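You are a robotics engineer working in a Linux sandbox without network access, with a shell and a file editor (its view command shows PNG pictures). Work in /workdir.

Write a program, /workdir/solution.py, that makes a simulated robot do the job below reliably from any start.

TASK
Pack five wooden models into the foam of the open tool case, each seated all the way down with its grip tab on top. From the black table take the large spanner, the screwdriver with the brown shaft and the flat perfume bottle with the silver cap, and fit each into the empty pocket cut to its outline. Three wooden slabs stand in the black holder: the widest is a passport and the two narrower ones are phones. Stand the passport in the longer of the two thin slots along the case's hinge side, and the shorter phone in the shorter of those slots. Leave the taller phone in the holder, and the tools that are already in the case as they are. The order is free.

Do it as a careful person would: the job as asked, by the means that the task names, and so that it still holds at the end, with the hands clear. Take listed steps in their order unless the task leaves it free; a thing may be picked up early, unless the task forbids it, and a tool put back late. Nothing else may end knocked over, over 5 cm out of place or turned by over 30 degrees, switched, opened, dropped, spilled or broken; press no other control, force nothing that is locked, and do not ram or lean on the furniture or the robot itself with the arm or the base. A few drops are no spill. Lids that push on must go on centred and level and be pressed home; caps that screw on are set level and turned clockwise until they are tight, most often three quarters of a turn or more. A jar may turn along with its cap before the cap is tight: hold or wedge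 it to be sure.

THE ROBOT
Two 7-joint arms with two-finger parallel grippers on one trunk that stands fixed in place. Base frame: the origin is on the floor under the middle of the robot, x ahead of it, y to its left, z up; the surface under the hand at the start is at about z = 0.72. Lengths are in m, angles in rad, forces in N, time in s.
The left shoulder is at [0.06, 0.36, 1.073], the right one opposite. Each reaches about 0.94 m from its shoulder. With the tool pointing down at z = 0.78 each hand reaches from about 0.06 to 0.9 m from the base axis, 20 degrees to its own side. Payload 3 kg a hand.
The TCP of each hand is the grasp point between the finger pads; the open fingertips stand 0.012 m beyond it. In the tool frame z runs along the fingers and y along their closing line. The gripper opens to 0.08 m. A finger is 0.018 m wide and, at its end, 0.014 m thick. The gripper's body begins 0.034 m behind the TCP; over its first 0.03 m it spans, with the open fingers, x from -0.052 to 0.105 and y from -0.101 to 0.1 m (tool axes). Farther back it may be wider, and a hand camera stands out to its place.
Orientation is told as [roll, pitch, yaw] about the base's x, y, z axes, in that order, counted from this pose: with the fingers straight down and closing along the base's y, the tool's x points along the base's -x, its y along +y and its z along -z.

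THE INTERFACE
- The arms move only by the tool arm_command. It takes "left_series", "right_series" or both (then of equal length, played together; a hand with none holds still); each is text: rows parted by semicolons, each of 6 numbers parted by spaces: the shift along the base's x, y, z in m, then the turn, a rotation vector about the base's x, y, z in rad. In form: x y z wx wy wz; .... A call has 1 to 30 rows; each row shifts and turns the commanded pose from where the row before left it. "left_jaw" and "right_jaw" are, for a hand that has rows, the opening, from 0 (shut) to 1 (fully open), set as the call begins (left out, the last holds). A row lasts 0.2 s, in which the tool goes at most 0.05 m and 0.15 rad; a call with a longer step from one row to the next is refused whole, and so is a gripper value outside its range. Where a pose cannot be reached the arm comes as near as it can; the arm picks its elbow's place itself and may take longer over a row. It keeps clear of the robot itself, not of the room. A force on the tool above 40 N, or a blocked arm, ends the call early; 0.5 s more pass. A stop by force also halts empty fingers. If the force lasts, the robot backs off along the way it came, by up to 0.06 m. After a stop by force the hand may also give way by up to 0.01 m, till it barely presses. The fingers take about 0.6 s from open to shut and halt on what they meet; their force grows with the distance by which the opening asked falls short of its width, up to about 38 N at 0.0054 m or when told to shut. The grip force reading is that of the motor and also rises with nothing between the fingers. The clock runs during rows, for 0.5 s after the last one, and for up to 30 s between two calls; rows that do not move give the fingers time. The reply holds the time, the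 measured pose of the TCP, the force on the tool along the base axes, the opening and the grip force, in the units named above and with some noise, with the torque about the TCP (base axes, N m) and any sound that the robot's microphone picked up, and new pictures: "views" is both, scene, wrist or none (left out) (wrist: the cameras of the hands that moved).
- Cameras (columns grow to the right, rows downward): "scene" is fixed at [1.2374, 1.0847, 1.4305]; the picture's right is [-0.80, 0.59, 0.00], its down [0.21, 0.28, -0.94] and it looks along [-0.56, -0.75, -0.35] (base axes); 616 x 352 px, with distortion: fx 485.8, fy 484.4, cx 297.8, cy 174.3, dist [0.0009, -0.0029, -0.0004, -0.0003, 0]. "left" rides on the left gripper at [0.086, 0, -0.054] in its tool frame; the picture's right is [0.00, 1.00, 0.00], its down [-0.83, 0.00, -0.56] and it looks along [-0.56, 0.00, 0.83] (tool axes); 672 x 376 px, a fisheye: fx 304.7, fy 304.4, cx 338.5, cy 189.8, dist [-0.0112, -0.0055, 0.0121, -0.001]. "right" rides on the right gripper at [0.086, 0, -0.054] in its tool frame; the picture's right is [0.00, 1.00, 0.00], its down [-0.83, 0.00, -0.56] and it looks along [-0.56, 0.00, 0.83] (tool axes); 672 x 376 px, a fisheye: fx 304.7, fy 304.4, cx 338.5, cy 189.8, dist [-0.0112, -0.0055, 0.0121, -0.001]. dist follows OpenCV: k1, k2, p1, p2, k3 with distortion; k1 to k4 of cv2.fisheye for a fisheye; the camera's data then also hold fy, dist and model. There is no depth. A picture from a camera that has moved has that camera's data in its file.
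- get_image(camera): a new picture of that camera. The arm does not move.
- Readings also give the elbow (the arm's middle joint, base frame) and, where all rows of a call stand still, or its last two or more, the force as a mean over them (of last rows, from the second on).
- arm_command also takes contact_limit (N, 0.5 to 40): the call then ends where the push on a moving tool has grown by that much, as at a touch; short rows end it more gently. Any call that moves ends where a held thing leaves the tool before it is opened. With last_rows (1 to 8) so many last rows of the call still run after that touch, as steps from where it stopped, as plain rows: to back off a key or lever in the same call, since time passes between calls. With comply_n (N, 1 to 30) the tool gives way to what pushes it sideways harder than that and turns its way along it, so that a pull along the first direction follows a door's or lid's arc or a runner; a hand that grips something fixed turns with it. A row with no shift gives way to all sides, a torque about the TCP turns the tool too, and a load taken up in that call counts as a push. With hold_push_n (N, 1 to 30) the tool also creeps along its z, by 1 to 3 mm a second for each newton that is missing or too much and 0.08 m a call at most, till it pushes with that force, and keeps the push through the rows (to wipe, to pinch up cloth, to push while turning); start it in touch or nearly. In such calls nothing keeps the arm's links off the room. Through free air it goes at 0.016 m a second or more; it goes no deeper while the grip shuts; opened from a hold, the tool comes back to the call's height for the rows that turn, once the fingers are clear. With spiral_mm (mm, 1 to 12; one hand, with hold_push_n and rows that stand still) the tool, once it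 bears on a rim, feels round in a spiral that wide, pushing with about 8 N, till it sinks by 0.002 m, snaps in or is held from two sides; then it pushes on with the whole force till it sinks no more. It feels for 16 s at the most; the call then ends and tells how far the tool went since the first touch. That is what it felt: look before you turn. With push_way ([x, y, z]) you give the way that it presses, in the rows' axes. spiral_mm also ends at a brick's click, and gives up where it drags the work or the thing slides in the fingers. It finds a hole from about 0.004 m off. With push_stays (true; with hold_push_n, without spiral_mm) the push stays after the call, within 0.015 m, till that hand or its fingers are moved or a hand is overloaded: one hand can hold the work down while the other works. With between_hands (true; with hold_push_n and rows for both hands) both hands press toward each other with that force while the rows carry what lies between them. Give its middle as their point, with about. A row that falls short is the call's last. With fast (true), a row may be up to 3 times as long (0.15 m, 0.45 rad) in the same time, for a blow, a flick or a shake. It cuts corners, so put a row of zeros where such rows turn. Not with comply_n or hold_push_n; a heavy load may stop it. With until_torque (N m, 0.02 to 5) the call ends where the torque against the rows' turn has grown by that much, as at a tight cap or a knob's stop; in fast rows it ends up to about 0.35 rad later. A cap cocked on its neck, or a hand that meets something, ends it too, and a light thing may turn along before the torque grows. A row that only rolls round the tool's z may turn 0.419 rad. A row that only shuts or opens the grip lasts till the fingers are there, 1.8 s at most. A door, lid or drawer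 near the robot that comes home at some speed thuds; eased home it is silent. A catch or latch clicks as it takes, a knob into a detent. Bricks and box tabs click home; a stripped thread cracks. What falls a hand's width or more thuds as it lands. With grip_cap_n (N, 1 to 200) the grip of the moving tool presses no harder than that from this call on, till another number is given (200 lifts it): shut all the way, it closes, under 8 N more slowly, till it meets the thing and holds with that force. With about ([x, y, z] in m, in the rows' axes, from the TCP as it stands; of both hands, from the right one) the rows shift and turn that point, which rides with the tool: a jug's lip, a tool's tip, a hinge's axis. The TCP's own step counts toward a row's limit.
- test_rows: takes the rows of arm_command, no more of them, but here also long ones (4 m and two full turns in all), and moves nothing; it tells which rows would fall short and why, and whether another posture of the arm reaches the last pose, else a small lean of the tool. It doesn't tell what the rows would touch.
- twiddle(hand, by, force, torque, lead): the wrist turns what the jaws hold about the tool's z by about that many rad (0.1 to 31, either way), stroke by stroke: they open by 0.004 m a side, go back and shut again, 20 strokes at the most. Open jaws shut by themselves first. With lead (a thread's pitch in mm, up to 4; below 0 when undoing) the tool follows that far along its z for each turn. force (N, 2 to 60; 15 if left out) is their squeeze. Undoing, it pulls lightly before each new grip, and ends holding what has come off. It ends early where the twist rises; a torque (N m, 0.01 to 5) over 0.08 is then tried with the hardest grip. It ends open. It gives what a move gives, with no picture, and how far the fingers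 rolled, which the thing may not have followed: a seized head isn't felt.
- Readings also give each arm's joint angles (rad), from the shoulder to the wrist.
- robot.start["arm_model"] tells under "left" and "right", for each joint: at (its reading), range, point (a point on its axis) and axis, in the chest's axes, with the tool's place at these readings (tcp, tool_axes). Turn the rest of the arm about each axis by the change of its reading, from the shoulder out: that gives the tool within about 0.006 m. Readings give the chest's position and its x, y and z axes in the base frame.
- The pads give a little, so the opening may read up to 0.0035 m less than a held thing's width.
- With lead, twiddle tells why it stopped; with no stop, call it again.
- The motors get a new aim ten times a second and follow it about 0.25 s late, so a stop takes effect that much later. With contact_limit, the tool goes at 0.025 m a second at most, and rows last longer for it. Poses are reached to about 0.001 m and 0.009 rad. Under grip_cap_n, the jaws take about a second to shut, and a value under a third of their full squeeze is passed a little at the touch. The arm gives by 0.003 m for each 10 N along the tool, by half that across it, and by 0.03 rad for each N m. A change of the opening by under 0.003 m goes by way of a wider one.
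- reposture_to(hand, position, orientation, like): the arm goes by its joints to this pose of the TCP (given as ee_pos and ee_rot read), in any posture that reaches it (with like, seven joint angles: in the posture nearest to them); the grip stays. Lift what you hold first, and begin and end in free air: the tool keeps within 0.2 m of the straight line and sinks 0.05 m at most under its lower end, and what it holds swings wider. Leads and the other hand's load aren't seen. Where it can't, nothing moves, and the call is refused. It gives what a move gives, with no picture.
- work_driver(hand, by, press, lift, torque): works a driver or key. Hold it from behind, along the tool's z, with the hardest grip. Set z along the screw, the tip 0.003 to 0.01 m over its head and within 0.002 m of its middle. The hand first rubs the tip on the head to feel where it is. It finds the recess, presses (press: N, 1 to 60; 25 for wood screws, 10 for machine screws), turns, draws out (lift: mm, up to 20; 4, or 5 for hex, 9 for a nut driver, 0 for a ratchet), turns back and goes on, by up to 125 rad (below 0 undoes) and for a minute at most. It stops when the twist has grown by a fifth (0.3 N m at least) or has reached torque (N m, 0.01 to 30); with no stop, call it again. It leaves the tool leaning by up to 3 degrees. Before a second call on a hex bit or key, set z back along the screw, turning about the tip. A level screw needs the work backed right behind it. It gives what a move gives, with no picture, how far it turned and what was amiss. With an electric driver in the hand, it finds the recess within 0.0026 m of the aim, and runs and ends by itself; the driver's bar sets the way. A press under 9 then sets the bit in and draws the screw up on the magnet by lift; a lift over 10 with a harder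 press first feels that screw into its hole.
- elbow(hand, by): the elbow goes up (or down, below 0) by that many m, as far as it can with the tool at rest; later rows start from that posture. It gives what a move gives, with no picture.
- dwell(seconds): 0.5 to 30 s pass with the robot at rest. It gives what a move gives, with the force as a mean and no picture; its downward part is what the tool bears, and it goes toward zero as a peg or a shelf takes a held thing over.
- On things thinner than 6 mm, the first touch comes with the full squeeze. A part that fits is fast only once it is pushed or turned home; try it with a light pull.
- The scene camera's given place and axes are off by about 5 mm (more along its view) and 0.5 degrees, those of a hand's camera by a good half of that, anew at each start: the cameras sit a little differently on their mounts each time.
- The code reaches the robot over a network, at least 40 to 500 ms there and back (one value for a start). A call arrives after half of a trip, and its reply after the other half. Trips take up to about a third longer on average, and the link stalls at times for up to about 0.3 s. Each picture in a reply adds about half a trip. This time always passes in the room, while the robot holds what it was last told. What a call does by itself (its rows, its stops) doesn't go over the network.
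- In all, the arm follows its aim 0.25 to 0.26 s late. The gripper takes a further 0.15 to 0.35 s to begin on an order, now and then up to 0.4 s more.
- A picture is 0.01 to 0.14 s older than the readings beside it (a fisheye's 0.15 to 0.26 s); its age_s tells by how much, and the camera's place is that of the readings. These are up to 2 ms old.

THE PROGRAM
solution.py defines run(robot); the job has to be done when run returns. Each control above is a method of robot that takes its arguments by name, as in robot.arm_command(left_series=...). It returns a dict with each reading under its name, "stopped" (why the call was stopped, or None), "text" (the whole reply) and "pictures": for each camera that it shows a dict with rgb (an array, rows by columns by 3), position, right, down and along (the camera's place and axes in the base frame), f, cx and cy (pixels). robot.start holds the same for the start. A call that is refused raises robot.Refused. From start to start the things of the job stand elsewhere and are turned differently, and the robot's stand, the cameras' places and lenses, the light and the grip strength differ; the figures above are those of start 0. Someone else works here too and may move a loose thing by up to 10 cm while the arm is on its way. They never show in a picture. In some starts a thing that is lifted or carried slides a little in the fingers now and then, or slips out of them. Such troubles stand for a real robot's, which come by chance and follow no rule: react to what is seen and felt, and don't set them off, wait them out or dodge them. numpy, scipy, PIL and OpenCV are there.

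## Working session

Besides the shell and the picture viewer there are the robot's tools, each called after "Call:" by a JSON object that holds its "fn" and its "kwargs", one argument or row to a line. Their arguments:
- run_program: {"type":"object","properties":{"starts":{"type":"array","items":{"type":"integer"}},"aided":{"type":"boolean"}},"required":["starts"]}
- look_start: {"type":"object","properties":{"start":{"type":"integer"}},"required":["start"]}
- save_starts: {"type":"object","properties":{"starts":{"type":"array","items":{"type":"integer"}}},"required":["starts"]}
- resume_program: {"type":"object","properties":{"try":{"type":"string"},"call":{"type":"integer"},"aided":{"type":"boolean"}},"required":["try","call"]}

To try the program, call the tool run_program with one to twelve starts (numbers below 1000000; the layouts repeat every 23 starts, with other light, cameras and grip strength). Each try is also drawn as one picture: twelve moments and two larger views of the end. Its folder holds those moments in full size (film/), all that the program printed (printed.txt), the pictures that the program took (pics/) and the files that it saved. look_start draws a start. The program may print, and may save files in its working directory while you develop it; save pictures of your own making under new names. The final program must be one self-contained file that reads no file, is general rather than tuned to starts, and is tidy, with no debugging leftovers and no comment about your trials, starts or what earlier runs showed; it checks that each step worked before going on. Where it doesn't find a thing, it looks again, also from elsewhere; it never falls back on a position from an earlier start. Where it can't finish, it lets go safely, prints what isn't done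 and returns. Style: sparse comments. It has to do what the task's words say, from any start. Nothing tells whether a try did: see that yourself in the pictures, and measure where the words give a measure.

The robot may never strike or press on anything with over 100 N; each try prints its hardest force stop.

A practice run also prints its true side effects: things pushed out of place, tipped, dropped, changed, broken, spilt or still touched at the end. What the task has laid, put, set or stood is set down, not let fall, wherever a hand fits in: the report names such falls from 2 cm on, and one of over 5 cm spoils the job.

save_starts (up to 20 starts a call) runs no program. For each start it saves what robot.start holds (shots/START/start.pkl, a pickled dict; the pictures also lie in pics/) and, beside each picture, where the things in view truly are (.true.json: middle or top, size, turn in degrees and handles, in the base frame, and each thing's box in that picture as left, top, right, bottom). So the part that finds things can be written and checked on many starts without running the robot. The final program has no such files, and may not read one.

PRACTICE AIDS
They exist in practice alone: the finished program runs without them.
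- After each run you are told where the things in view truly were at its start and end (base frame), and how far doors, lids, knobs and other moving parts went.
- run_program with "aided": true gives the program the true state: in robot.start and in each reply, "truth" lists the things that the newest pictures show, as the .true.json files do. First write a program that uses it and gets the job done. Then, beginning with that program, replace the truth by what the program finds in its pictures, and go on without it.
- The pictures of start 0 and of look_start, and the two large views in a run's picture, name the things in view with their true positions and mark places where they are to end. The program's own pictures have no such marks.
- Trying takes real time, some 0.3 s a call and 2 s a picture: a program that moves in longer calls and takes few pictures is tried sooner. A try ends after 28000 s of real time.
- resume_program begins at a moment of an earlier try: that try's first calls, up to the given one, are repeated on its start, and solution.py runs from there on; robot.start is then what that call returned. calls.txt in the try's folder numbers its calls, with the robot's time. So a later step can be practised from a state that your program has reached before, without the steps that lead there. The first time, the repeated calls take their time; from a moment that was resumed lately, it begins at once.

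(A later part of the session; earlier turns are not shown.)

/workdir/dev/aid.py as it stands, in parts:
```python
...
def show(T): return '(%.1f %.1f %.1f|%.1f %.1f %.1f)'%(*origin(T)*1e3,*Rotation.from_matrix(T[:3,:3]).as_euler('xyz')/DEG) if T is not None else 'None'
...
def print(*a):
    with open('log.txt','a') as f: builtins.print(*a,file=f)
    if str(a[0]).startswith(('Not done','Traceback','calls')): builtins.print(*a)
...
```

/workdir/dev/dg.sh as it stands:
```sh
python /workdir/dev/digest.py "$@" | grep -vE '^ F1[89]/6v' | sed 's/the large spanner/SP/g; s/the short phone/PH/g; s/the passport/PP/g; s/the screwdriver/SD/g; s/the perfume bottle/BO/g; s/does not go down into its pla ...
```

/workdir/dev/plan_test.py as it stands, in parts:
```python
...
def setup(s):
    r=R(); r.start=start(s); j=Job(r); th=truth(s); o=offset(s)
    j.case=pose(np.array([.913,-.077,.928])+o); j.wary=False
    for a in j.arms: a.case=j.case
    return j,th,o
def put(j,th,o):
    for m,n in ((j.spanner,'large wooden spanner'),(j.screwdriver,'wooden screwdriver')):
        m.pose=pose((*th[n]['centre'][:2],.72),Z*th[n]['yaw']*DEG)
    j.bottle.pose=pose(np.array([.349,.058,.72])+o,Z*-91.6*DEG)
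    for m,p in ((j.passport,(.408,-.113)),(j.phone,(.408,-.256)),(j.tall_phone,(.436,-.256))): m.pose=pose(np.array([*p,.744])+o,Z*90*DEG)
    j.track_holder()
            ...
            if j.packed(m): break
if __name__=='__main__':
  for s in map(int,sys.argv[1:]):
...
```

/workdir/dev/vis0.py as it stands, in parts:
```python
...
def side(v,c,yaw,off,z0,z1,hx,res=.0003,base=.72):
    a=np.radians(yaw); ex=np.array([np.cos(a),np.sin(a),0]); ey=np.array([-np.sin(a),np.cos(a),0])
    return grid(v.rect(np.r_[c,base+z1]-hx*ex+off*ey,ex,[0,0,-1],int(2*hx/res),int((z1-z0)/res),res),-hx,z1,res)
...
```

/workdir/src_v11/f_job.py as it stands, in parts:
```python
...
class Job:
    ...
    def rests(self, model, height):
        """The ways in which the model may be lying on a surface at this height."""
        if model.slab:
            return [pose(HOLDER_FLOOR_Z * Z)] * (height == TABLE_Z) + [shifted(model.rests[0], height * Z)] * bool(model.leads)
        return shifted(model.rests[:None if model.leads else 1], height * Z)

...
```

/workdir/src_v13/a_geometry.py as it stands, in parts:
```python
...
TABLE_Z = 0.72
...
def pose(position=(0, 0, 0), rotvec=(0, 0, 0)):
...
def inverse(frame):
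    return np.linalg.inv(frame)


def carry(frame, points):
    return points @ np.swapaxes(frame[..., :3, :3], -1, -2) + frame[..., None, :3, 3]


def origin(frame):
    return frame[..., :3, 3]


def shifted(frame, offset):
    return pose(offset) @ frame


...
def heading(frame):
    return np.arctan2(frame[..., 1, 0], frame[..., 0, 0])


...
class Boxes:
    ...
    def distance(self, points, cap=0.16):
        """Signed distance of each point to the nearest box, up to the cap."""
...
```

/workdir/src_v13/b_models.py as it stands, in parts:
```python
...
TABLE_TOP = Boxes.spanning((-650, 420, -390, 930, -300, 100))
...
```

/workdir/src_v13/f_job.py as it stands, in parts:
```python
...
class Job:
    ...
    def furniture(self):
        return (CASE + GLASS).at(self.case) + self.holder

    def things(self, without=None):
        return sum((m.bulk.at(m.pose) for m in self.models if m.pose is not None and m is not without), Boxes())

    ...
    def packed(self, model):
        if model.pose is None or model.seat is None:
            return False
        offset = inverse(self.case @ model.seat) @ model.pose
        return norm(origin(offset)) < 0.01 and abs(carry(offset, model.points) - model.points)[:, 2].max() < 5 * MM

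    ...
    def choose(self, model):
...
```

```bash
cd /workdir && grep -h "NO PLAN" runs/012*/log.txt | awk '{k=$5$6; if(k!=l)print; l=k}' | cut -c1-120 | sort -u -k5,7 | head -30; N=16 W=200 sh dev/dg.sh 012_start3 012_start4 012_start6 012_start7 | cut -c1-150; ls runs/012_start6/film
```

```text
SETBACK 213 NO PLAN large spanner (-469.4 121.4 -176.6|145.6 -0.2 -51.4) cpu 15
SETBACK 214 NO PLAN large spanner (-469.5 121.3 -176.6|145.6 -0.2 -51.4) cpu 14
SETBACK 215 NO PLAN large spanner (-469.7 121.5 -176.6|145.6 -0.2 -51.4) cpu 14
SETBACK 212 NO PLAN large spanner (-470.0 121.8 -176.5|145.6 -0.2 -51.5) cpu 15
SETBACK 176 NO PLAN passport (-224.3 -142.6 5.0|75.8 0.3 1.8) cpu 20
SETBACK 177 NO PLAN passport (-224.3 -142.7 4.9|75.8 0.3 1.8) cpu 20
SETBACK 79 NO PLAN passport (-224.6 -142.4 5.0|75.5 0.5 1.8) cpu 14
SETBACK 175 NO PLAN passport (-224.6 -142.9 5.1|75.8 0.3 1.8) cpu 19
SETBACK 220 NO PLAN passport (-257.2 -136.9 9.1|78.4 -4.5 -9.0) cpu 19
SETBACK 349 NO PLAN passport (-257.5 -136.7 9.1|78.4 -4.5 -9.0) cpu 14
SETBACK 68 NO PLAN passport (-258.3 -136.3 9.4|78.4 -4.5 -9.0) cpu 12
SETBACK 52 NO PLAN passport (-341.2 -104.2 -205.7|-54.1 0.4 90.9) cpu 10
SETBACK 157 NO PLAN passport (-341.7 -101.4 -206.2|-54.4 0.2 89.9) cpu 237
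SETBACK 158 NO PLAN passport (-342.0 -101.6 -206.2|-54.4 0.2 89.9) cpu 266
SETBACK 159 NO PLAN passport (-342.2 -101.6 -206.2|-54.4 0.2 89.9) cpu 265
SETBACK 72 NO PLAN passport (-429.8 -84.6 -136.3|-115.7 21.7 -52.6) cpu 15
SETBACK 213 NO PLAN passport (-430.5 -88.0 -137.4|115.6 -21.8 128.2) cpu 17
SETBACK 214 NO PLAN passport (-430.5 -88.1 -137.5|115.6 -21.8 128.3) cpu 17
SETBACK 215 NO PLAN passport (-430.7 -87.9 -137.5|115.6 -21.8 128.3) cpu 18
SETBACK 139 NO PLAN screwdriver (-285.8 376.2 -188.3|90.4 0.0 78.5) cpu 8
SETBACK 177 NO PLAN screwdriver (-286.1 375.4 -188.6|90.4 0.0 78.6) cpu 12
SETBACK 176 NO PLAN screwdriver (-286.1 375.5 -188.5|90.4 0.0 78.5) cpu 14
SETBACK 175 NO PLAN screwdriver (-286.3 375.3 -188.5|90.4 0.0 78.5) cpu 12
SETBACK 157 NO PLAN short phone (-547.4 -17.0 -206.2|-90.1 0.8 95.6) cpu 21
SETBACK 158 NO PLAN short phone (-547.8 -17.3 -206.2|-90.1 0.8 95.6) cpu 28
SETBACK 159 NO PLAN short phone (-548.0 -17.2 -206.2|-90.1 0.8 95.6) cpu 26
SETBACK 86 NO PLAN short phone (-548.3 -23.9 -205.1|-90.1 0.8 96.5) cpu 12

== 012_start3 
 P18 bottle l w7 -20 t73 !28 DROP at [ 0.63 -0.13 1.06] 
 F36/3v@0.93 ottle 0.98 ;
 P36 ssport r w7 5 t152 !46 DROP at [ 0.42 -0.13 1.17] 
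 F52/3v@0.72 sport 0.94 ; !52 NO PLAN passport (-341.2 -104.2 -205.7|-54.1 0.4 90.9) cpu 10
 P52 phone l w41 -20 stage t197 feel59:T19.4 !60 the fingers missed PH
 F65/3v@0.72 sport 0.92 ;phone NONE 0.54 ;phone 0.79 ;
 F68/3v@0.72 phone 0.8 ;
 P68 phone l w41 45 stage t302 cpu13 !78 DROP at [ 0.36 -0.13 1.08] 
 F86/3v@0.72 phone 1.0 ;phone 0.72 ; !86 NO PLAN short phone (-548.3 -23.9 -205.1|-90.1 0.8 96.5) cpu 12
 P86 driver r w7 30 t376 !97 DROP at [0.51 0.18 1.11] 
 F105/3v@0.93 river 0.83 ;
 P105 driver l w7 10 t463
 P122 panner l w7 -15 t508 !131 DROP at [0.7 0.01 1.03] 
 F139/3v@0.93 anner 0.89 ;
 P139 panner r w7 -0 t564 !157 NO PLAN passport (-341.7 -101.4 -206.2|-54.4 0.2 89.9) cpu 237 !157 NO PLAN short phone (-547.4 -17.0 -206.2|-90.1 0.8 
== 012_start4 
 P18 bottle r w7 20 t78 !29 DROP at [ 0.3 -0.03 1.02] 
 F35/3v@0.72 ottle 0.97 ;
 P35 bottle r w7 20 t150
 P50 ssport r w7 20 t189 !58 DROP at [ 0.36 -0.21 1.06] 
 F64/3v@0.72 sport 0.88 ;
 P64 ssport r w7 15 t228
 P79 phone l w41 -20 stage t267 cpu14 !90 DROP at [ 0.36 -0.21 1.03] 
 F98/3v@0.72 phone 0.88 ;anner 0.94 ;phone 0.93 ;
 P98 phone r w7 -5 t341
 P116 driver r w7 10 t402 !119 SD GONE
 F124/3v@0.72 river 0.83 ;
 P124 driver r w7 10 t444 !133 DROP at [0.38 0.17 0.89] 
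 F141/3v@0.72 river 0.83 ;
 P141 driver r w7 10 t500
 P159 panner r w56 -10 t545 !169 DROP at [ 0.53 -0.09 1.02] 
== 012_start6 
 P18 bottle r w7 20 t77 !30 DROP at [0.35 0.02 1.02] 
 F36/3v@0.72 ottle 0.95 ;
 P36 bottle r w7 20 t148
 P53 ssport r w7 5 t189 !63 DROP at [ 0.57 -0.22 1.26] 
 F69/3v@0.93 sport NONE 0.27 ;
 F72/3v@0.72 sport 0.96 ; !72 NO PLAN passport (-429.8 -84.6 -136.3|-115.7 21.7 -52.6) cpu 15
 P72 phone r w41 10 t251 !84 the fingers missed PH
 F88/3v@0.72 sport NONE 0.51 ;phone 0.87 ;phone 0.87 ;
 F95/6v@0.72 sport 0.83 ;
 P95 phone l w41 -20 stage t356 !105 DROP at [ 0.41 -0.31 1.03] 
 F112/3v@0.72 sport NONE 0.51 ;phone 0.81 ;phone 0.83 ;
 F115/3v@0.72 sport 0.96 ;
 P115 phone l w41 -20 stage t454 cpu15
 P134 phone r w7 10 t516
 P155 driver l w7 25 t566 !169 DROP at [0.59 0.43 0.93] 
== 012_start7 
 P19 bottle r w7 20 t77 !29 stopped in row 15 (right hand): the held thing left the tool; the c
 F34/3v@0.72 ottle 0.88 ;
 P34 bottle r w7 20 t144 !42 DROP at [ 0.37 -0. 0.96] 
 F49/3v@0.72 ottle 0.9 ;
 P49 bottle r w7 20 t185
 P65 ssport r w7 5 t223 !73 DROP at [ 0.68 -0.31 1.14] 
 F79/3v@0.93 sport 0.91 ; !79 NO PLAN passport (-224.6 -142.4 5.0|75.5 0.5 1.8) cpu 14
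 P79 phone r w41 -5 t268 !92 DROP at [ 0.59 -0.34 1.25] 
 F98/3v@0.93 sport 0.85 ;phone NONE 0.33 ;
 F101/3v@0.93 phone 0.88 ;
 P101 phone r w7 10 t370
 P120 driver l w7 35 t422 !133 DROP at [0.59 0.25 1.06] 
 F139/3v@0.72 river 0.84 ; !139 NO PLAN screwdriver (-285.8 376.2 -188.3|90.4 0.0 78.5) cpu 8
 P139 panner r w7 -0 t476 !150 DROP at [0.49 0.16 1.02] 
 F157/3v@0.72 anner 0.94 ;
00_0s.png
01_27s.png
02_56s.png
03_110s.png
04_143s.png
05_187s.png
06_242s.png
07_333s.png
08_430s.png
09_535s.png
10_665s.png
11_864s.png
```

```bash
cd /workdir/dev && sed -n 1,22p plan_test.py; cat t26.py
```

```text
from lib import *
import lib
class R: pass
def fake_move(self,poses,step=.03,angle=.12,look=False):
    way=spread([self.tool,*poses],.02,.08); tr,pl=self.kinematics.follow(self.joints,way[None])
    if pl.min()<0: print('   LIMIT',pl.min())
    self.joints=tr[0,-1]; self.tool=way[-1]
Arm.move=fake_move
Arm.look=lambda s: 1
def setup(s):
    r=R(); r.start=start(s); j=Job(r); th=truth(s); o=offset(s)
    j.case=pose(np.array([.913,-.077,.928])+o); j.wary=False
    for a in j.arms: a.case=j.case
    return j,th,o
def put(j,th,o):
    for m,n in ((j.spanner,'large wooden spanner'),(j.screwdriver,'wooden screwdriver')):
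        m.pose=pose((*th[n]['centre'][:2],.72),Z*th[n]['yaw']*DEG)
    j.bottle.pose=pose(np.array([.349,.058,.72])+o,Z*-91.6*DEG)
    for m,p in ((j.passport,(.408,-.113)),(j.phone,(.408,-.256)),(j.tall_phone,(.436,-.256))): m.pose=pose(np.array([*p,.744])+o,Z*90*DEG)
    j.track_holder()
def describe(plan,m):
    z=plan.hold[:3,2]; return '%s %s yaw %.0f tilt %.0f at %s -> %s'%(plan.arm.side,'w%.0f'%(plan.width*1e3),(heading(plan.hold[:,1:])/DEG-90)%360,np.arcsin(plan.hold[2,0])/DEG,np.round((origin(plan.hold)-Z*m.height)*1e3),'seat' if np.allclose(origin(plan.target),origin(m.seat)) else 'STAGE '+show(plan.target))
"""plans from fallen poses"""
from plan_test import *
E=lambda p,r:pose(np.array(p)*MM,Rotation.from_euler('xyz',np.array(r)*DEG).as_rotvec())
CASES=[(4,'passport',E((360.5,-254.2,788.8),(1.31,-53.4,-90.67)),['bottle']),(3,'phone',E((356.6,-150.4,780.3),(.23,56.92,90.34)),['bottle','passport']),
(5,'passport',E((661.8,-260.6,928),(0,0,164.8)),['bottle']),(8,'passport',E((631.2,-322.5,933),(75.74,1.39,4.59)),['bottle']),
(8,'phone',E((672.2,-223.2,932.8),(-90,0,-108.46)),['bottle','passport']),(8,'spanner',E((526.1,47.6,941),(0,0,-50.5)),['bottle','passport','phone','screwdriver']),
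(3,'passport',E((468.5,-135.3,725.8),(90,0,-6)),['bottle']),(0,'passport',E((330,-100,725.8),(90,0,-80)),['bottle']),(0,'phone',E((350,-150,724.8),(90,0,-100)),['bottle','passport']),
(0,'phone',E((400,-20,724.8),(90,0,170)),['bottle','passport']),(15,'phone',E((520,-150,724.8),(90,0,0)),['bottle','passport']),(15,'passport',E((520,-150,725.8),(90,0,180)),['bottle'])]
for k in map(int,sys.argv[1:]):
    s,name,T,packed=CASES[k]
    j,th,o=setup(s); put(j,th,o); m=getattr(j,name); m.pose=T
    for p in packed: getattr(j,p).pose=j.case@getattr(j,p).seat
    print('==',k,s,name,show(inverse(j.case)@T)); simulate(j,[m])
```

```bash
cd /workdir/dev && export OMP_NUM_THREADS=1; cat > mc.py <<'EOF'
"""coverage of the planner: mc.py kind first last"""
from plan_test import *
def scene(kind,k):
    rnd=np.random.default_rng(k); s=k%23; j,th,o=setup(s); put(j,th,o)
    m={'moved':[j.spanner,j.screwdriver,j.spanner,j.screwdriver,j.bottle],'tipped':[j.spanner,j.screwdriver,j.bottle],'slab':[j.passport,j.phone]}[kind]; m=m[rnd.integers(len(m))]
    for p in j.to_pack[:j.to_pack.index(m)]: p.pose=j.case@p.seat
    c=carry(m.pose,m.middle[None])[0]
    if m is j.phone and rnd.random()<.5: c=origin(j.spare_slot)
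    for _ in range(999):
        a=rnd.uniform(0,7); d=np.array([np.cos(a),np.sin(a),0])
        if kind=='moved': T=shifted(m.pose,rnd.uniform(.05,.1)*d)
        elif kind=='tipped': T=pose((c+rnd.uniform(0,.05)*d)*(1,1,0)+TABLE_Z*Z,Z*(heading(m.pose)+rnd.normal(0,.3)))@m.rests[rnd.integers(1,len(m.rests))]
        else: T=pose((c+rnd.uniform(.06,.16)*d)*(1,1,0)+TABLE_Z*Z,Z*a+Z*np.pi/2+Z*rnd.normal(0,.6)+Z*np.pi*(rnd.random()<.3))@m.rests[0]
        P=carry(T,m.points)
        if (j.furniture()+j.things(m)).distance(P).min()>(.01 if kind=='moved' else -.005) and TABLE_TOP.distance(carry(inverse(j.case),P)).max()<0: break
    m.pose=T; return j,m,s
if __name__=='__main__':
  kind=sys.argv[1]
  for k in range(int(sys.argv[2]),int(sys.argv[3])):
    j,m,s=scene(kind,k); t=time.time(); out=[]; p0=show(inverse(j.case)@m.pose@pose(m.middle))
    for _ in range(4):
        p=j.choose(m)
        if p is None: out.append('NONE'); break
        m.pose=j.case@p.target; out.append(p.arm.side[0]+'w%.0f'%(p.width*1e3))
        if j.packed(m): break
    print(k,m.name[-7:],p0,*out,'' if j.packed(m) else 'FAIL','%.0fs'%(time.time()-t),flush=True)
EOF
(python mc.py moved 0 92 > /tmp/mc1.txt 2>&1 &); (python mc.py tipped 0 40 > /tmp/mc2.txt 2>&1; python mc.py slab 0 30 > /tmp/mc3.txt 2>&1) & sleep 570; wc -l /tmp/mc?.txt
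```

```text
  92 /tmp/mc1.txt
  33 /tmp/mc2.txt
 125 total
```

```bash
grep -c FAIL /tmp/mc1.txt; grep FAIL /tmp/mc1.txt; awk '{print NF-10}' /tmp/mc1.txt | sort | uniq -c; echo; cat /tmp/mc2.txt | sed 's/\.[0-9]*//g'
```

```text
0
     89 1
      3 2

0  bottle (-564 135 -185 | 149 0 -89) lw61 rw49  14s
1 wdriver (-503 575 -187 | -90 0 -59) lw51 lw7  14s
2  bottle (-584 168 -161 | -90 0 -133) lw61 rw7  17s
3  bottle (-567 173 -161 | 90 0 -101) rw49  4s
4  bottle (-572 116 -185 | 149 0 -102) rw61 rw49  21s
5  bottle (-543 118 -184 | -151 0 -84) NONE FAIL 9s
6 wdriver (-428 624 -187 | -90 0 176) lw51 lw7  14s
7  bottle (-525 133 -185 | 149 0 -106) rw61 rw49  16s
8  bottle (-551 142 -161 | -90 0 -97) NONE FAIL 21s
9 wdriver (-502 490 -187 | -90 0 21) lw31 lw51 lw7  85s
10  bottle (-559 174 -184 | -151 -0 -87) NONE FAIL 12s
11 spanner (-573 387 -176 | 90 0 -107) NONE FAIL 22s
12 wdriver (-541 471 -187 | 90 0 43) lw51 rw7  14s
13  bottle (-525 121 -184 | -151 0 -90) NONE FAIL 14s
14 spanner (-421 355 -191 | -143 0 135) NONE FAIL 14s
15  bottle (-549 124 -185 | 149 0 -107) rw61 rw49  15s
16 wdriver (-414 519 -187 | -90 0 33) lw31 lw51 rw7  69s
17  bottle (-552 158 -184 | -151 0 -113) NONE FAIL 14s
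18  bottle (-559 120 -161 | -90 0 -110) NONE FAIL 16s
19 wdriver (-371 389 -187 | 90 0 3) rw51 lw7  13s
20  bottle (-570 133 -161 | -90 0 -86) NONE FAIL 19s
21 spanner (-389 253 -191 | -143 0 38) NONE FAIL 12s
22  bottle (-563 137 -161 | -90 0 -102) NONE FAIL 15s
23 spanner (-473 418 -191 | 143 0 -131) NONE FAIL 11s
24 wdriver (-537 581 -187 | 90 0 -40) NONE FAIL 9s
25 wdriver (-537 527 -187 | 90 0 -166) lw51 lw7  10s
26  bottle (-564 136 -161 | -90 0 -64) NONE FAIL 7s
27 spanner (-415 132 -176 | 90 0 -101) rw56 rw7  17s
28 wdriver (-521 463 -187 | -90 0 144) lw51 lw7  11s
29  bottle (-587 123 -161 | 90 0 -94) rw49  2s
30 spanner (-470 372 -176 | 90 0 116) lw56 rw7  15s
31 wdriver (-518 506 -187 | -90 0 177) rw51 rw7  12s
32  bottle (-576 119 -161 | 90 0 -80) rw49  4s
```

Call:
{"fn": "run_program", "kwargs": {
  "starts": [58,59,60,61,62,63,64,65,66,67,68,69],
  "aided": true
}}

```text
start 58: the program ran to its end; ended at 1865 s after 375 calls; force stops 0; side effects: none; picture: runs/014_start58/film.png
truly, at the start (base frame, m): large wooden spanner middle [0.478, 0.079, 0.738], turned -130.0 degrees; large spanner pocket top [0.738, -0.118, 0.912], turned 1.0 degrees; wooden screwdriver middle [0.313, 0.291, 0.746], turned 31.0 degrees; screwdriver pocket top [0.726, -0.045, 0.898], turned 180.0 degrees; wooden passport middle [0.358, -0.212, 0.817], turned -90.0 degrees; small wooden phone middle [0.358, -0.356, 0.818], turned -90.0 degrees; wooden perfume bottle middle [0.299, -0.041, 0.744], turned -73.0 degrees; perfume pocket top [0.657, -0.258, 0.904], turned -90.0 degrees; near stay link middle [0.542, -0.416, 1.077], turned to -0.0 degrees (shut 0.0, open 178.0); near stay arm middle [0.538, -0.294, 0.982], turned to -0.0 degrees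 (shut -4.0, open 175.0); near case latch middle [0.683, 0.076, 0.888], turned to 176.0 degrees (shut 0.0, open 176.0); large wooden phone middle [0.386, -0.356, 0.832], turned -90.0 degrees; wooden torch middle [0.993, -0.044, 0.921], turned 180.0 degrees
truly, at the end (base frame, m): large wooden spanner middle [0.739, -0.118, 0.931], turned 0.0 degrees; large spanner pocket top [0.738, -0.118, 0.912], turned 1.0 degrees; wooden screwdriver middle [0.726, -0.046, 0.925], turned 180.0 degrees; screwdriver pocket top [0.726, -0.045, 0.898], turned -180.0 degrees; wooden passport middle [0.664, -0.328, 0.917], turned 0.0 degrees; small wooden phone middle [0.77, -0.329, 0.893], turned 0.0 degrees; wooden perfume bottle middle [0.657, -0.255, 0.928], turned 91.0 degrees; near stay link middle [0.542, -0.416, 1.077], turned to -0.0 degrees (shut 0.0, open 178.0); near stay arm middle [0.538, -0.294, 0.982], turned to -0.0 degrees (shut -4.0, open 175.0); large wooden phone middle [0.386, -0.356, 0.832], turned -90.0 degrees
truly, parts that move: near stay link turns from 0 (shut) to 178 (open) degrees: -0 at the start, -0 to -0 on the way, -0 at the end; near stay arm turns from -4 (shut) to 175 (open) degrees: -0 at the start, -0 to -0 on the way, -0 at the end; near case latch turns from 0 (shut) to 176 (open) degrees: 176 at the start, 176 to 176 on the way, 176 at the end; tool case lid turns from 0 (shut) to 94 (open) degrees: 93.9 at the start, 93.9 to 93.9 on the way, 93.9 at the end; far stay arm turns from -4 (shut) to 175 (open) degrees: -0 at the start, -0 to -0 on the way, -0 at the end; far case latch turns from 0 (shut) to 176 (open) degrees: 176 at the start, 176 to 176 on the way, 176 at the end
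calls 375 pictures 136 cpu 1327 clock 1865.2 wall 4118 per call/s/pic [-0.18  1.19  1.71]

start 59: the program ran to its end; ended at 496 s after 152 calls; force stops 0; side effects: none; picture: runs/014_start59/film.png
truly, at the start (base frame, m): large wooden spanner middle [0.474, -0.016, 0.738], turned 130.0 degrees; large spanner pocket top [0.738, -0.118, 0.912], turned 1.0 degrees; wooden screwdriver middle [0.396, 0.434, 0.746], turned -93.0 degrees; screwdriver pocket top [0.726, -0.045, 0.898], turned 180.0 degrees; wooden passport middle [0.358, -0.212, 0.817], turned -90.0 degrees; passport pocket top [0.664, -0.329, 0.843], turned 0.0 degrees; small wooden phone middle [0.358, -0.356, 0.818], turned -90.0 degrees; wooden perfume bottle middle [0.299, -0.041, 0.744], turned -73.0 degrees; perfume pocket top [0.657, -0.258, 0.904], turned -90.0 degrees; near stay link middle [0.542, -0.416, 1.077], turned to -0.0 degrees (shut 0.0, open 178.0); near stay arm middle [0.538, -0.294, 0.982], turned to -0.0 degrees (shut -4.0, open 175.0); tool case lid middle [0.863, -0.529, 1.197], turned to 93.9 degrees (shut 0.0, open 94.0); near case latch middle [0.683, 0.076, 0.888], turned to 176.0 degrees (shut 0.0, open 176.0); large wooden phone middle [0.386, -0.356, 0.832], turned -90.0 degrees
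truly, at the end (base frame, m): large wooden spanner middle [0.739, -0.118, 0.931], turned 0.0 degrees; large spanner pocket top [0.738, -0.118, 0.912], turned 1.0 degrees; wooden screwdriver middle [0.726, -0.044, 0.925], turned 180.0 degrees; screwdriver pocket top [0.726, -0.045, 0.898], turned 180.0 degrees; wooden passport middle [0.664, -0.327, 0.917], turned 0.0 degrees; small wooden phone middle [0.77, -0.328, 0.893], turned -1.0 degrees; wooden perfume bottle middle [0.657, -0.254, 0.928], turned 91.0 degrees; perfume pocket top [0.657, -0.258, 0.904], turned -90.0 degrees; near stay link middle [0.542, -0.416, 1.077], turned to -0.0 degrees (shut 0.0, open 178.0); near stay arm middle [0.538, -0.294, 0.982], turned to -0.0 degrees (shut -4.0, open 175.0); large wooden phone middle [0.386, -0.356, 0.832], turned -90.0 degrees
truly, parts that move: near stay link turns from 0 (shut) to 178 (open) degrees: -0 at the start, -0 to -0 on the way, -0 at the end; near stay arm turns from -4 (shut) to 175 (open) degrees: -0 at the start, -0 to -0 on the way, -0 at the end; tool case lid turns from 0 (shut) to 94 (open) degrees: 93.9 at the start, 93.9 to 93.9 on the way, 93.9 at the end; near case latch turns from 0 (shut) to 176 (open) degrees: 176 at the start, 176 to 176 on the way, 176 at the end; far stay arm turns from -4 (shut) to 175 (open) degrees: -0 at the start, -0 to -0 on the way, -0 at the end
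calls 152 pictures 55 cpu 146 clock 496.2 wall 1215 per call/s/pic [1.21 0.81 2.52]

start 60: the program ran to its end; ended at 454 s after 146 calls; force stops 0; side effects: none; picture: runs/014_start60/film.png
truly, at the start (base frame, m): large wooden spanner middle [0.569, 0.158, 0.738], turned -174.0 degrees; large spanner pocket top [0.838, -0.118, 0.912], turned 1.0 degrees; wooden screwdriver middle [0.438, 0.339, 0.746], turned -3.0 degrees; screwdriver pocket top [0.826, -0.045, 0.898], turned 180.0 degrees; wooden passport middle [0.458, -0.212, 0.817], turned -90.0 degrees; small wooden phone middle [0.458, -0.356, 0.818], turned -90.0 degrees; wooden perfume bottle middle [0.399, -0.041, 0.744], turned -73.0 degrees; perfume pocket top [0.757, -0.258, 0.904], turned -90.0 degrees; near stay link middle [0.642, -0.416, 1.077], turned to -0.0 degrees (shut 0.0, open 178.0); near stay arm middle [0.638, -0.294, 0.982], turned to -0.0 degrees (shut -4.0, open 175.0); near case latch middle [0.783, 0.076, 0.888], turned to 176.0 degrees (shut 0.0, open 176.0); large wooden phone middle [0.486, -0.356, 0.832], turned -90.0 degrees
truly, at the end (base frame, m): large wooden spanner middle [0.837, -0.118, 0.931], turned 1.0 degrees; large spanner pocket top [0.838, -0.118, 0.912], turned 1.0 degrees; wooden screwdriver middle [0.828, -0.044, 0.925], turned 180.0 degrees; wooden passport middle [0.765, -0.329, 0.917], turned 0.0 degrees; small wooden phone middle [0.87, -0.329, 0.893], turned -180.0 degrees; wooden perfume bottle middle [0.756, -0.253, 0.928], turned 91.0 degrees; perfume pocket top [0.757, -0.258, 0.904], turned -90.0 degrees; near stay link middle [0.642, -0.416, 1.077], turned to -0.0 degrees (shut 0.0, open 178.0)
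truly, parts that move: near stay link turns from 0 (shut) to 178 (open) degrees: -0 at the start, -0 to -0 on the way, -0 at the end; near stay arm turns from -4 (shut) to 175 (open) degrees: -0 at the start, -0 to -0 on the way, -0 at the end; near case latch turns from 0 (shut) to 176 (open) degrees: 176 at the start, 176 to 176 on the way, 176 at the end; tool case lid turns from 0 (shut) to 94 (open) degrees: 93.9 at the start, 93.9 to 93.9 on the way, 93.9 at the end
calls 146 pictures 54 cpu 142 clock 454.1 wall 1122 per call/s/pic [1.31 0.78 1.92]

start 61: the program ran to its end; ended at 457 s after 147 calls; force stops 0; side effects: none; picture: runs/014_start61/film.png
truly, at the start (base frame, m): large wooden spanner middle [0.383, 0.259, 0.738], turned 79.0 degrees; large spanner pocket top [0.838, -0.018, 0.912], turned 1.0 degrees; wooden screwdriver middle [0.556, 0.293, 0.746], turned 45.0 degrees; screwdriver pocket top [0.826, 0.055, 0.898], turned 180.0 degrees; wooden passport middle [0.458, -0.112, 0.817], turned -90.0 degrees; small wooden phone middle [0.458, -0.256, 0.818], turned -90.0 degrees; wooden perfume bottle middle [0.399, 0.059, 0.744], turned -73.0 degrees; perfume pocket top [0.757, -0.158, 0.904], turned -90.0 degrees; near stay link middle [0.642, -0.316, 1.077], turned to -0.0 degrees (shut 0.0, open 178.0); near stay arm middle [0.638, -0.194, 0.982], turned to -0.0 degrees (shut -4.0, open 175.0); near case latch middle [0.783, 0.176, 0.888], turned to 176.0 degrees (shut 0.0, open 176.0); large wooden phone middle [0.486, -0.256, 0.832], turned -90.0 degrees; slotted holder middle [0.47, -0.18, 0.759], turned -90.0 degrees
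truly, at the end (base frame, m): large wooden spanner middle [0.839, -0.018, 0.931], turned 1.0 degrees; large spanner pocket top [0.838, -0.018, 0.912], turned 1.0 degrees; wooden screwdriver middle [0.825, 0.054, 0.925], turned 180.0 degrees; screwdriver pocket top [0.826, 0.055, 0.898], turned -180.0 degrees; wooden passport middle [0.764, -0.229, 0.917], turned -1.0 degrees; small wooden phone middle [0.87, -0.228, 0.893], turned 0.0 degrees; wooden perfume bottle middle [0.756, -0.154, 0.928], turned 92.0 degrees; perfume pocket top [0.757, -0.158, 0.904], turned -90.0 degrees; near stay link middle [0.642, -0.316, 1.077], turned to -0.0 degrees (shut 0.0, open 178.0)
truly, parts that move: near stay link turns from 0 (shut) to 178 (open) degrees: -0 at the start, -0 to -0 on the way, -0 at the end; near stay arm turns from -4 (shut) to 175 (open) degrees: -0 at the start, -0 to -0 on the way, -0 at the end; near case latch turns from 0 (shut) to 176 (open) degrees: 176 at the start, 176 to 176 on the way, 176 at the end; tool case lid turns from 0 (shut) to 94 (open) degrees: 93.9 at the start, 93.9 to 93.9 on the way, 93.9 at the end; far case latch turns from 0 (shut) to 176 (open) degrees: 176 at the start, 176 to 176 on the way, 176 at the end
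calls 147 pictures 54 cpu 114 clock 456.6 wall 1069 per call/s/pic [1.21 0.76 2.07]

start 62: the program ran to its end; ended at 447 s after 130 calls; force stops 0; side effects: none; picture: runs/014_start62/film.png
truly, at the start (base frame, m): large wooden spanner middle [0.398, 0.014, 0.738], turned 91.0 degrees; large spanner pocket top [0.738, -0.118, 0.912], turned 1.0 degrees; wooden screwdriver middle [0.453, 0.343, 0.746], turned 16.0 degrees; screwdriver pocket top [0.726, -0.045, 0.898], turned 180.0 degrees; wooden passport middle [0.358, -0.212, 0.817], turned -90.0 degrees; small wooden phone middle [0.358, -0.356, 0.818], turned -90.0 degrees; wooden perfume bottle middle [0.299, -0.041, 0.744], turned -73.0 degrees; perfume pocket top [0.657, -0.258, 0.904], turned -90.0 degrees; near stay link middle [0.542, -0.416, 1.077], turned to -0.0 degrees (shut 0.0, open 178.0); near stay arm middle [0.538, -0.294, 0.982], turned to -0.0 degrees (shut -4.0, open 175.0); large wooden phone middle [0.386, -0.356, 0.832], turned -90.0 degrees; near case latch middle [0.683, 0.076, 0.888], turned to 176.0 degrees (shut 0.0, open 176.0); slotted holder middle [0.37, -0.28, 0.759], turned -90.0 degrees
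truly, at the end (base frame, m): large wooden spanner middle [0.737, -0.118, 0.931], turned 1.0 degrees; large spanner pocket top [0.738, -0.118, 0.912], turned 1.0 degrees; wooden screwdriver middle [0.726, -0.045, 0.925], turned 180.0 degrees; screwdriver pocket top [0.726, -0.045, 0.898], turned -180.0 degrees; wooden passport middle [0.662, -0.328, 0.917], turned 0.0 degrees; small wooden phone middle [0.768, -0.327, 0.893], turned 0.0 degrees; wooden perfume bottle middle [0.657, -0.254, 0.928], turned 92.0 degrees; perfume pocket top [0.657, -0.258, 0.904], turned -90.0 degrees; near stay link middle [0.542, -0.416, 1.077], turned to -0.0 degrees (shut 0.0, open 178.0); near stay arm middle [0.538, -0.294, 0.982], turned to -0.0 degrees (shut -4.0, open 175.0); large wooden phone middle [0.386, -0.356, 0.832], turned -90.0 degrees
truly, parts that move: near stay link turns from 0 (shut) to 178 (open) degrees: -0 at the start, -0 to -0 on the way, -0 at the end; near stay arm turns from -4 (shut) to 175 (open) degrees: -0 at the start, -0 to -0 on the way, -0 at the end; near case latch turns from 0 (shut) to 176 (open) degrees: 176 at the start, 176 to 176 on the way, 176 at the end; tool case lid turns from 0 (shut) to 94 (open) degrees: 93.9 at the start, 93.9 to 93.9 on the way, 93.9 at the end
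calls 130 pictures 49 cpu 123 clock 447.1 wall 1073 per call/s/pic [1.23 0.81 1.9 ]

start 63: the program ran to its end; ended at 547 s after 154 calls; force stops 0; side effects: none; picture: runs/014_start63/film.png
truly, at the start (base frame, m): large wooden spanner middle [0.273, 0.15, 0.738], turned 82.0 degrees; large spanner pocket top [0.738, -0.118, 0.912], turned 1.0 degrees; wooden screwdriver middle [0.45, 0.341, 0.746], turned 56.0 degrees; screwdriver pocket top [0.726, -0.045, 0.898], turned 180.0 degrees; wooden passport middle [0.358, -0.212, 0.817], turned -90.0 degrees; passport pocket top [0.664, -0.329, 0.843], turned 0.0 degrees; small wooden phone middle [0.358, -0.356, 0.818], turned -90.0 degrees; wooden perfume bottle middle [0.299, -0.041, 0.744], turned -73.0 degrees; perfume pocket top [0.657, -0.258, 0.904], turned -90.0 degrees; near stay link middle [0.542, -0.416, 1.077], turned to -0.0 degrees (shut 0.0, open 178.0); near stay arm middle [0.538, -0.294, 0.982], turned to -0.0 degrees (shut -4.0, open 175.0); near case latch middle [0.683, 0.076, 0.888], turned to 176.0 degrees (shut 0.0, open 176.0); large wooden phone middle [0.386, -0.356, 0.832], turned -90.0 degrees
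truly, at the end (base frame, m): large wooden spanner middle [0.737, -0.118, 0.931], turned 1.0 degrees; large spanner pocket top [0.738, -0.118, 0.912], turned 1.0 degrees; wooden screwdriver middle [0.727, -0.045, 0.925], turned -180.0 degrees; screwdriver pocket top [0.726, -0.045, 0.898], turned -180.0 degrees; wooden passport middle [0.665, -0.329, 0.917], turned 0.0 degrees; small wooden phone middle [0.77, -0.328, 0.893], turned 1.0 degrees; wooden perfume bottle middle [0.657, -0.254, 0.928], turned 92.0 degrees; perfume pocket top [0.657, -0.258, 0.904], turned -90.0 degrees; near stay link middle [0.542, -0.416, 1.077], turned to -0.0 degrees (shut 0.0, open 178.0); near stay arm middle [0.538, -0.294, 0.982], turned to -0.0 degrees (shut -4.0, open 175.0); large wooden phone middle [0.386, -0.356, 0.832], turned -90.0 degrees
truly, parts that move: near stay link turns from 0 (shut) to 178 (open) degrees: -0 at the start, -0 to -0 on the way, -0 at the end; near stay arm turns from -4 (shut) to 175 (open) degrees: -0 at the start, -0 to -0 on the way, -0 at the end; near case latch turns from 0 (shut) to 176 (open) degrees: 176 at the start, 176 to 176 on the way, 176 at the end; tool case lid turns from 0 (shut) to 94 (open) degrees: 93.9 at the start, 93.9 to 93.9 on the way, 93.9 at the end; far case latch turns from 0 (shut) to 176 (open) degrees: 176 at the start, 176 to 176 on the way, 176 at the end
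calls 154 pictures 59 cpu 141 clock 546.9 wall 1254 per call/s/pic [1.29 0.82 2.01]

start 64: the program ran to its end; ended at 449 s after 130 calls; force stops 0; side effects: none; picture: runs/014_start64/film.png
truly, at the start (base frame, m): large wooden spanner middle [0.507, 0.05, 0.738], turned 110.0 degrees; large spanner pocket top [0.788, -0.068, 0.912], turned 1.0 degrees; wooden screwdriver middle [0.45, 0.263, 0.746], turned -170.0 degrees; screwdriver pocket top [0.776, 0.005, 0.898], turned 180.0 degrees; wooden passport middle [0.408, -0.162, 0.817], turned -90.0 degrees; small wooden phone middle [0.408, -0.306, 0.818], turned -90.0 degrees; wooden perfume bottle middle [0.349, 0.009, 0.744], turned -73.0 degrees; perfume pocket top [0.707, -0.208, 0.904], turned -90.0 degrees; near stay link middle [0.592, -0.366, 1.077], turned to -0.0 degrees (shut 0.0, open 178.0); near stay arm middle [0.588, -0.244, 0.982], turned to -0.0 degrees (shut -4.0, open 175.0); near case latch middle [0.733, 0.126, 0.888], turned to 176.0 degrees (shut 0.0, open 176.0); large wooden phone middle [0.436, -0.306, 0.832], turned -90.0 degrees; tool case lid middle [0.913, -0.479, 1.197], turned to 93.9 degrees (shut 0.0, open 94.0); slotted holder middle [0.42, -0.23, 0.759], turned -90.0 degrees
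truly, at the end (base frame, m): large wooden spanner middle [0.789, -0.068, 0.931], turned 1.0 degrees; large spanner pocket top [0.788, -0.068, 0.912], turned 1.0 degrees; wooden screwdriver middle [0.777, 0.005, 0.925], turned -180.0 degrees; screwdriver pocket top [0.776, 0.005, 0.898], turned 180.0 degrees; wooden passport middle [0.715, -0.279, 0.917], turned 0.0 degrees; small wooden phone middle [0.821, -0.278, 0.893], turned 0.0 degrees; wooden perfume bottle middle [0.706, -0.205, 0.928], turned 91.0 degrees; perfume pocket top [0.707, -0.208, 0.904], turned -90.0 degrees; near stay link middle [0.592, -0.366, 1.077], turned to -0.0 degrees (shut 0.0, open 178.0)
truly, parts that move: near stay link turns from 0 (shut) to 178 (open) degrees: -0 at the start, -0 to -0 on the way, -0 at the end; near stay arm turns from -4 (shut) to 175 (open) degrees: -0 at the start, -0 to -0 on the way, -0 at the end; near case latch turns from 0 (shut) to 176 (open) degrees: 176 at the start, 176 to 176 on the way, 176 at the end; tool case lid turns from 0 (shut) to 94 (open) degrees: 93.9 at the start, 93.9 to 93.9 on the way, 93.9 at the end; far case latch turns from 0 (shut) to 176 (open) degrees: 176 at the start, 176 to 176 on the way, 176 at the end
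calls 130 pictures 50 cpu 107 clock 449.4 wall 1045 per call/s/pic [1.45 0.72 2.25]

start 65: the program ran to its end; ended at 599 s after 170 calls; force stops 0; side effects: none; picture: runs/014_start65/film.png
truly, at the start (base frame, m): large wooden spanner middle [0.36, 0.205, 0.738], turned 177.0 degrees; large spanner pocket top [0.738, -0.018, 0.912], turned 1.0 degrees; wooden screwdriver middle [0.478, 0.31, 0.746], turned 14.0 degrees; screwdriver pocket top [0.726, 0.055, 0.898], turned 180.0 degrees; wooden passport middle [0.358, -0.112, 0.817], turned -90.0 degrees; small wooden phone middle [0.358, -0.256, 0.818], turned -90.0 degrees; wooden perfume bottle middle [0.299, 0.059, 0.744], turned -73.0 degrees; perfume pocket top [0.657, -0.158, 0.904], turned -90.0 degrees; near stay link middle [0.542, -0.316, 1.077], turned to -0.0 degrees (shut 0.0, open 178.0); near stay arm middle [0.538, -0.194, 0.982], turned to -0.0 degrees (shut -4.0, open 175.0); large wooden phone middle [0.386, -0.256, 0.832], turned -90.0 degrees; near case latch middle [0.683, 0.176, 0.888], turned to 176.0 degrees (shut 0.0, open 176.0); slotted holder middle [0.37, -0.18, 0.759], turned -90.0 degrees
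truly, at the end (base frame, m): large wooden spanner middle [0.739, -0.019, 0.931], turned 1.0 degrees; large spanner pocket top [0.738, -0.018, 0.912], turned 1.0 degrees; wooden screwdriver middle [0.726, 0.055, 0.925], turned 180.0 degrees; screwdriver pocket top [0.726, 0.055, 0.898], turned 180.0 degrees; wooden passport middle [0.664, -0.228, 0.917], turned 0.0 degrees; small wooden phone middle [0.771, -0.228, 0.893], turned 0.0 degrees; wooden perfume bottle middle [0.657, -0.155, 0.928], turned 91.0 degrees; perfume pocket top [0.657, -0.158, 0.904], turned -90.0 degrees; near stay link middle [0.542, -0.316, 1.077], turned to -0.0 degrees (shut 0.0, open 178.0)
truly, parts that move: near stay link turns from 0 (shut) to 178 (open) degrees: -0 at the start, -0 to -0 on the way, -0 at the end; near stay arm turns from -4 (shut) to 175 (open) degrees: -0 at the start, -0 to -0 on the way, -0 at the end; near case latch turns from 0 (shut) to 176 (open) degrees: 176 at the start, 176 to 176 on the way, 176 at the end; tool case lid turns from 0 (shut) to 94 (open) degrees: 93.9 at the start, 93.9 to 93.9 on the way, 93.9 at the end; far stay arm turns from -4 (shut) to 175 (open) degrees: -0 at the start, -0 to -0 on the way, -0 at the end
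calls 170 pictures 66 cpu 162 clock 599.0 wall 1252 per call/s/pic [0.95 0.79 2.1 ]

start 66: the program ran to its end; ended at 464 s after 138 calls; force stops 0; side effects: none; picture: runs/014_start66/film.png
truly, at the start (base frame, m): large wooden spanner middle [0.464, 0.205, 0.738], turned -125.0 degrees; large spanner pocket top [0.738, -0.018, 0.912], turned 1.0 degrees; wooden screwdriver middle [0.473, 0.484, 0.746], turned 46.0 degrees; screwdriver pocket top [0.726, 0.055, 0.898], turned 180.0 degrees; wooden passport middle [0.358, -0.113, 0.817], turned -90.0 degrees; small wooden phone middle [0.358, -0.256, 0.818], turned -90.0 degrees; wooden perfume bottle middle [0.299, 0.058, 0.744], turned -73.0 degrees; perfume pocket top [0.656, -0.158, 0.904], turned -90.0 degrees; near stay link middle [0.542, -0.316, 1.077], turned to -0.0 degrees (shut 0.0, open 178.0); near stay arm middle [0.538, -0.194, 0.982], turned to -0.0 degrees (shut -4.0, open 175.0); near case latch middle [0.683, 0.176, 0.888], turned to 176.0 degrees (shut 0.0, open 176.0); large wooden phone middle [0.386, -0.256, 0.832], turned -90.0 degrees; slotted holder middle [0.37, -0.18, 0.759], turned -90.0 degrees; tool case lid middle [0.863, -0.429, 1.197], turned to 93.9 degrees (shut 0.0, open 94.0)
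truly, at the end (base frame, m): large wooden spanner middle [0.739, -0.018, 0.931], turned 0.0 degrees; large spanner pocket top [0.738, -0.018, 0.912], turned 1.0 degrees; wooden screwdriver middle [0.728, 0.054, 0.925], turned -180.0 degrees; screwdriver pocket top [0.726, 0.055, 0.898], turned 180.0 degrees; wooden passport middle [0.665, -0.229, 0.917], turned 0.0 degrees; small wooden phone middle [0.77, -0.23, 0.893], turned 0.0 degrees; wooden perfume bottle middle [0.657, -0.154, 0.928], turned 91.0 degrees; perfume pocket top [0.656, -0.158, 0.904], turned -90.0 degrees; near stay link middle [0.542, -0.316, 1.077], turned to -0.0 degrees (shut 0.0, open 178.0)
truly, parts that move: near stay link turns from 0 (shut) to 178 (open) degrees: -0 at the start, -0 to -0 on the way, -0 at the end; near stay arm turns from -4 (shut) to 175 (open) degrees: -0 at the start, -0 to -0 on the way, -0 at the end; near case latch turns from 0 (shut) to 176 (open) degrees: 176 at the start, 176 to 176 on the way, 176 at the end; tool case lid turns from 0 (shut) to 94 (open) degrees: 93.9 at the start, 93.9 to 93.9 on the way, 93.9 at the end; far case latch turns from 0 (shut) to 176 (open) degrees: 176 at the start, 176 to 176 on the way, 176 at the end; far stay arm turns from -4 (shut) to 175 (open) degrees: -0 at the start, -0 to -0 on the way, -0 at the end
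calls 138 pictures 50 cpu 122 clock 464.3 wall 1107 per call/s/pic [1.   0.86 2.01]

start 67: the program ran to its end; ended at 579 s after 167 calls; force stops 0; side effects: none; picture: runs/014_start67/film.png
truly, at the start (base frame, m): large wooden spanner middle [0.491, 0.158, 0.738], turned 10.0 degrees; large spanner pocket top [0.738, -0.068, 0.912], turned 1.0 degrees; wooden screwdriver middle [0.469, 0.373, 0.746], turned 60.0 degrees; screwdriver pocket top [0.726, 0.005, 0.898], turned 180.0 degrees; wooden passport middle [0.358, -0.162, 0.817], turned -90.0 degrees; small wooden phone middle [0.358, -0.306, 0.818], turned -90.0 degrees; wooden perfume bottle middle [0.299, 0.009, 0.744], turned -73.0 degrees; perfume pocket top [0.657, -0.208, 0.904], turned -90.0 degrees; near stay link middle [0.542, -0.366, 1.077], turned to -0.0 degrees (shut 0.0, open 178.0); near stay arm middle [0.538, -0.244, 0.982], turned to -0.0 degrees (shut -4.0, open 175.0); near case latch middle [0.683, 0.126, 0.888], turned to 176.0 degrees (shut 0.0, open 176.0); large wooden phone middle [0.386, -0.306, 0.832], turned -90.0 degrees; tool case lid middle [0.863, -0.479, 1.197], turned to 93.9 degrees (shut 0.0, open 94.0)
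truly, at the end (base frame, m): large wooden spanner middle [0.738, -0.067, 0.931], turned 0.0 degrees; large spanner pocket top [0.738, -0.068, 0.912], turned 1.0 degrees; wooden screwdriver middle [0.727, 0.006, 0.925], turned 180.0 degrees; screwdriver pocket top [0.726, 0.005, 0.898], turned -180.0 degrees; wooden passport middle [0.665, -0.279, 0.917], turned 0.0 degrees; small wooden phone middle [0.77, -0.279, 0.893], turned 0.0 degrees; wooden perfume bottle middle [0.656, -0.205, 0.928], turned 91.0 degrees; perfume pocket top [0.657, -0.208, 0.904], turned -90.0 degrees; near stay link middle [0.542, -0.366, 1.077], turned to -0.0 degrees (shut 0.0, open 178.0); near stay arm middle [0.538, -0.244, 0.982], turned to -0.0 degrees (shut -4.0, open 175.0)
truly, parts that move: near stay link turns from 0 (shut) to 178 (open) degrees: -0 at the start, -0 to -0 on the way, -0 at the end; near stay arm turns from -4 (shut) to 175 (open) degrees: -0 at the start, -0 to -0 on the way, -0 at the end; near case latch turns from 0 (shut) to 176 (open) degrees: 176 at the start, 176 to 176 on the way, 176 at the end; tool case lid turns from 0 (shut) to 94 (open) degrees: 93.9 at the start, 93.9 to 93.9 on the way, 93.9 at the end; far case latch turns from 0 (shut) to 176 (open) degrees: 176 at the start, 176 to 176 on the way, 176 at the end; far stay arm turns from -4 (shut) to 175 (open) degrees: -0 at the start, -0 to -0 on the way, -0 at the end
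calls 167 pictures 64 cpu 145 clock 578.8 wall 1280 per call/s/pic [1.31 0.8  1.84]

start 68: the program ran to its end; ended at 457 s after 136 calls; force stops 0; side effects: none; picture: runs/014_start68/film.png
truly, at the start (base frame, m): large wooden spanner middle [0.49, 0.081, 0.738], turned 82.0 degrees; large spanner pocket top [0.788, -0.068, 0.912], turned 1.0 degrees; wooden screwdriver middle [0.406, 0.358, 0.746], turned 56.0 degrees; screwdriver pocket top [0.776, 0.005, 0.898], turned 180.0 degrees; wooden passport middle [0.408, -0.162, 0.817], turned -90.0 degrees; small wooden phone middle [0.408, -0.306, 0.818], turned -90.0 degrees; wooden perfume bottle middle [0.349, 0.009, 0.744], turned -73.0 degrees; perfume pocket top [0.707, -0.208, 0.904], turned -90.0 degrees; near stay link middle [0.592, -0.366, 1.077], turned to -0.0 degrees (shut 0.0, open 178.0); near stay arm middle [0.588, -0.244, 0.982], turned to -0.0 degrees (shut -4.0, open 175.0); near case latch middle [0.733, 0.126, 0.888], turned to 176.0 degrees (shut 0.0, open 176.0); large wooden phone middle [0.436, -0.306, 0.832], turned -90.0 degrees; tool case lid middle [0.913, -0.479, 1.197], turned to 93.9 degrees (shut 0.0, open 94.0)
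truly, at the end (base frame, m): large wooden spanner middle [0.789, -0.069, 0.931], turned 1.0 degrees; large spanner pocket top [0.788, -0.068, 0.912], turned 1.0 degrees; wooden screwdriver middle [0.776, 0.007, 0.925], turned 180.0 degrees; screwdriver pocket top [0.776, 0.005, 0.898], turned 180.0 degrees; wooden passport middle [0.714, -0.279, 0.917], turned 0.0 degrees; small wooden phone middle [0.82, -0.277, 0.893], turned -1.0 degrees; wooden perfume bottle middle [0.705, -0.204, 0.928], turned 91.0 degrees; perfume pocket top [0.707, -0.208, 0.904], turned -90.0 degrees; near stay link middle [0.592, -0.366, 1.077], turned to -0.0 degrees (shut 0.0, open 178.0)
truly, parts that move: near stay link turns from 0 (shut) to 178 (open) degrees: -0 at the start, -0 to -0 on the way, -0 at the end; near stay arm turns from -4 (shut) to 175 (open) degrees: -0 at the start, -0 to -0 on the way, -0 at the end; near case latch turns from 0 (shut) to 176 (open) degrees: 176 at the start, 176 to 176 on the way, 176 at the end; tool case lid turns from 0 (shut) to 94 (open) degrees: 93.9 at the start, 93.9 to 93.9 on the way, 93.9 at the end; far stay arm turns from -4 (shut) to 175 (open) degrees: -0 at the start, -0 to -0 on the way, -0 at the end
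calls 136 pictures 52 cpu 119 clock 456.5 wall 1038 per call/s/pic [1.37 0.75 2.23]

start 69: the program ran to its end; ended at 439 s after 131 calls; force stops 0; side effects: none; picture: runs/014_start69/film.png
truly, at the start (base frame, m): large wooden spanner middle [0.441, 0.346, 0.738], turned -92.0 degrees; large spanner pocket top [0.788, -0.018, 0.912], turned 1.0 degrees; wooden screwdriver middle [0.318, 0.253, 0.746], turned -70.0 degrees; screwdriver pocket top [0.776, 0.055, 0.898], turned 180.0 degrees; wooden passport middle [0.408, -0.113, 0.817], turned -90.0 degrees; small wooden phone middle [0.408, -0.256, 0.818], turned -90.0 degrees; wooden perfume bottle middle [0.349, 0.058, 0.744], turned -73.0 degrees; perfume pocket top [0.706, -0.158, 0.904], turned -90.0 degrees; near stay link middle [0.592, -0.316, 1.077], turned to -0.0 degrees (shut 0.0, open 178.0); near stay arm middle [0.588, -0.194, 0.982], turned to -0.0 degrees (shut -4.0, open 175.0); near case latch middle [0.733, 0.176, 0.888], turned to 176.0 degrees (shut 0.0, open 176.0); large wooden phone middle [0.436, -0.256, 0.832], turned -90.0 degrees
truly, at the end (base frame, m): large wooden spanner middle [0.788, -0.017, 0.931], turned 0.0 degrees; large spanner pocket top [0.788, -0.018, 0.912], turned 1.0 degrees; wooden screwdriver middle [0.775, 0.055, 0.925], turned 180.0 degrees; screwdriver pocket top [0.776, 0.055, 0.898], turned 180.0 degrees; wooden passport middle [0.714, -0.229, 0.917], turned 0.0 degrees; small wooden phone middle [0.82, -0.229, 0.893], turned 0.0 degrees; wooden perfume bottle middle [0.706, -0.154, 0.928], turned 91.0 degrees; perfume pocket top [0.706, -0.158, 0.904], turned -90.0 degrees; near stay link middle [0.592, -0.316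, 1.077], turned to -0.0 degrees (shut 0.0, open 178.0)
truly, parts that move: near stay link turns from 0 (shut) to 178 (open) degrees: -0 at the start, -0 to -0 on the way, -0 at the end; near stay arm turns from -4 (shut) to 175 (open) degrees: -0 at the start, -0 to -0 on the way, -0 at the end; near case latch turns from 0 (shut) to 176 (open) degrees: 176 at the start, 176 to 176 on the way, 176 at the end; tool case lid turns from 0 (shut) to 94 (open) degrees: 93.9 at the start, 93.9 to 93.9 on the way, 93.9 at the end; far case latch turns from 0 (shut) to 176 (open) degrees: 176 at the start, 176 to 176 on the way, 176 at the end
calls 131 pictures 49 cpu 101 clock 438.7 wall 1015 per call/s/pic [1.29 0.77 2.19]
```

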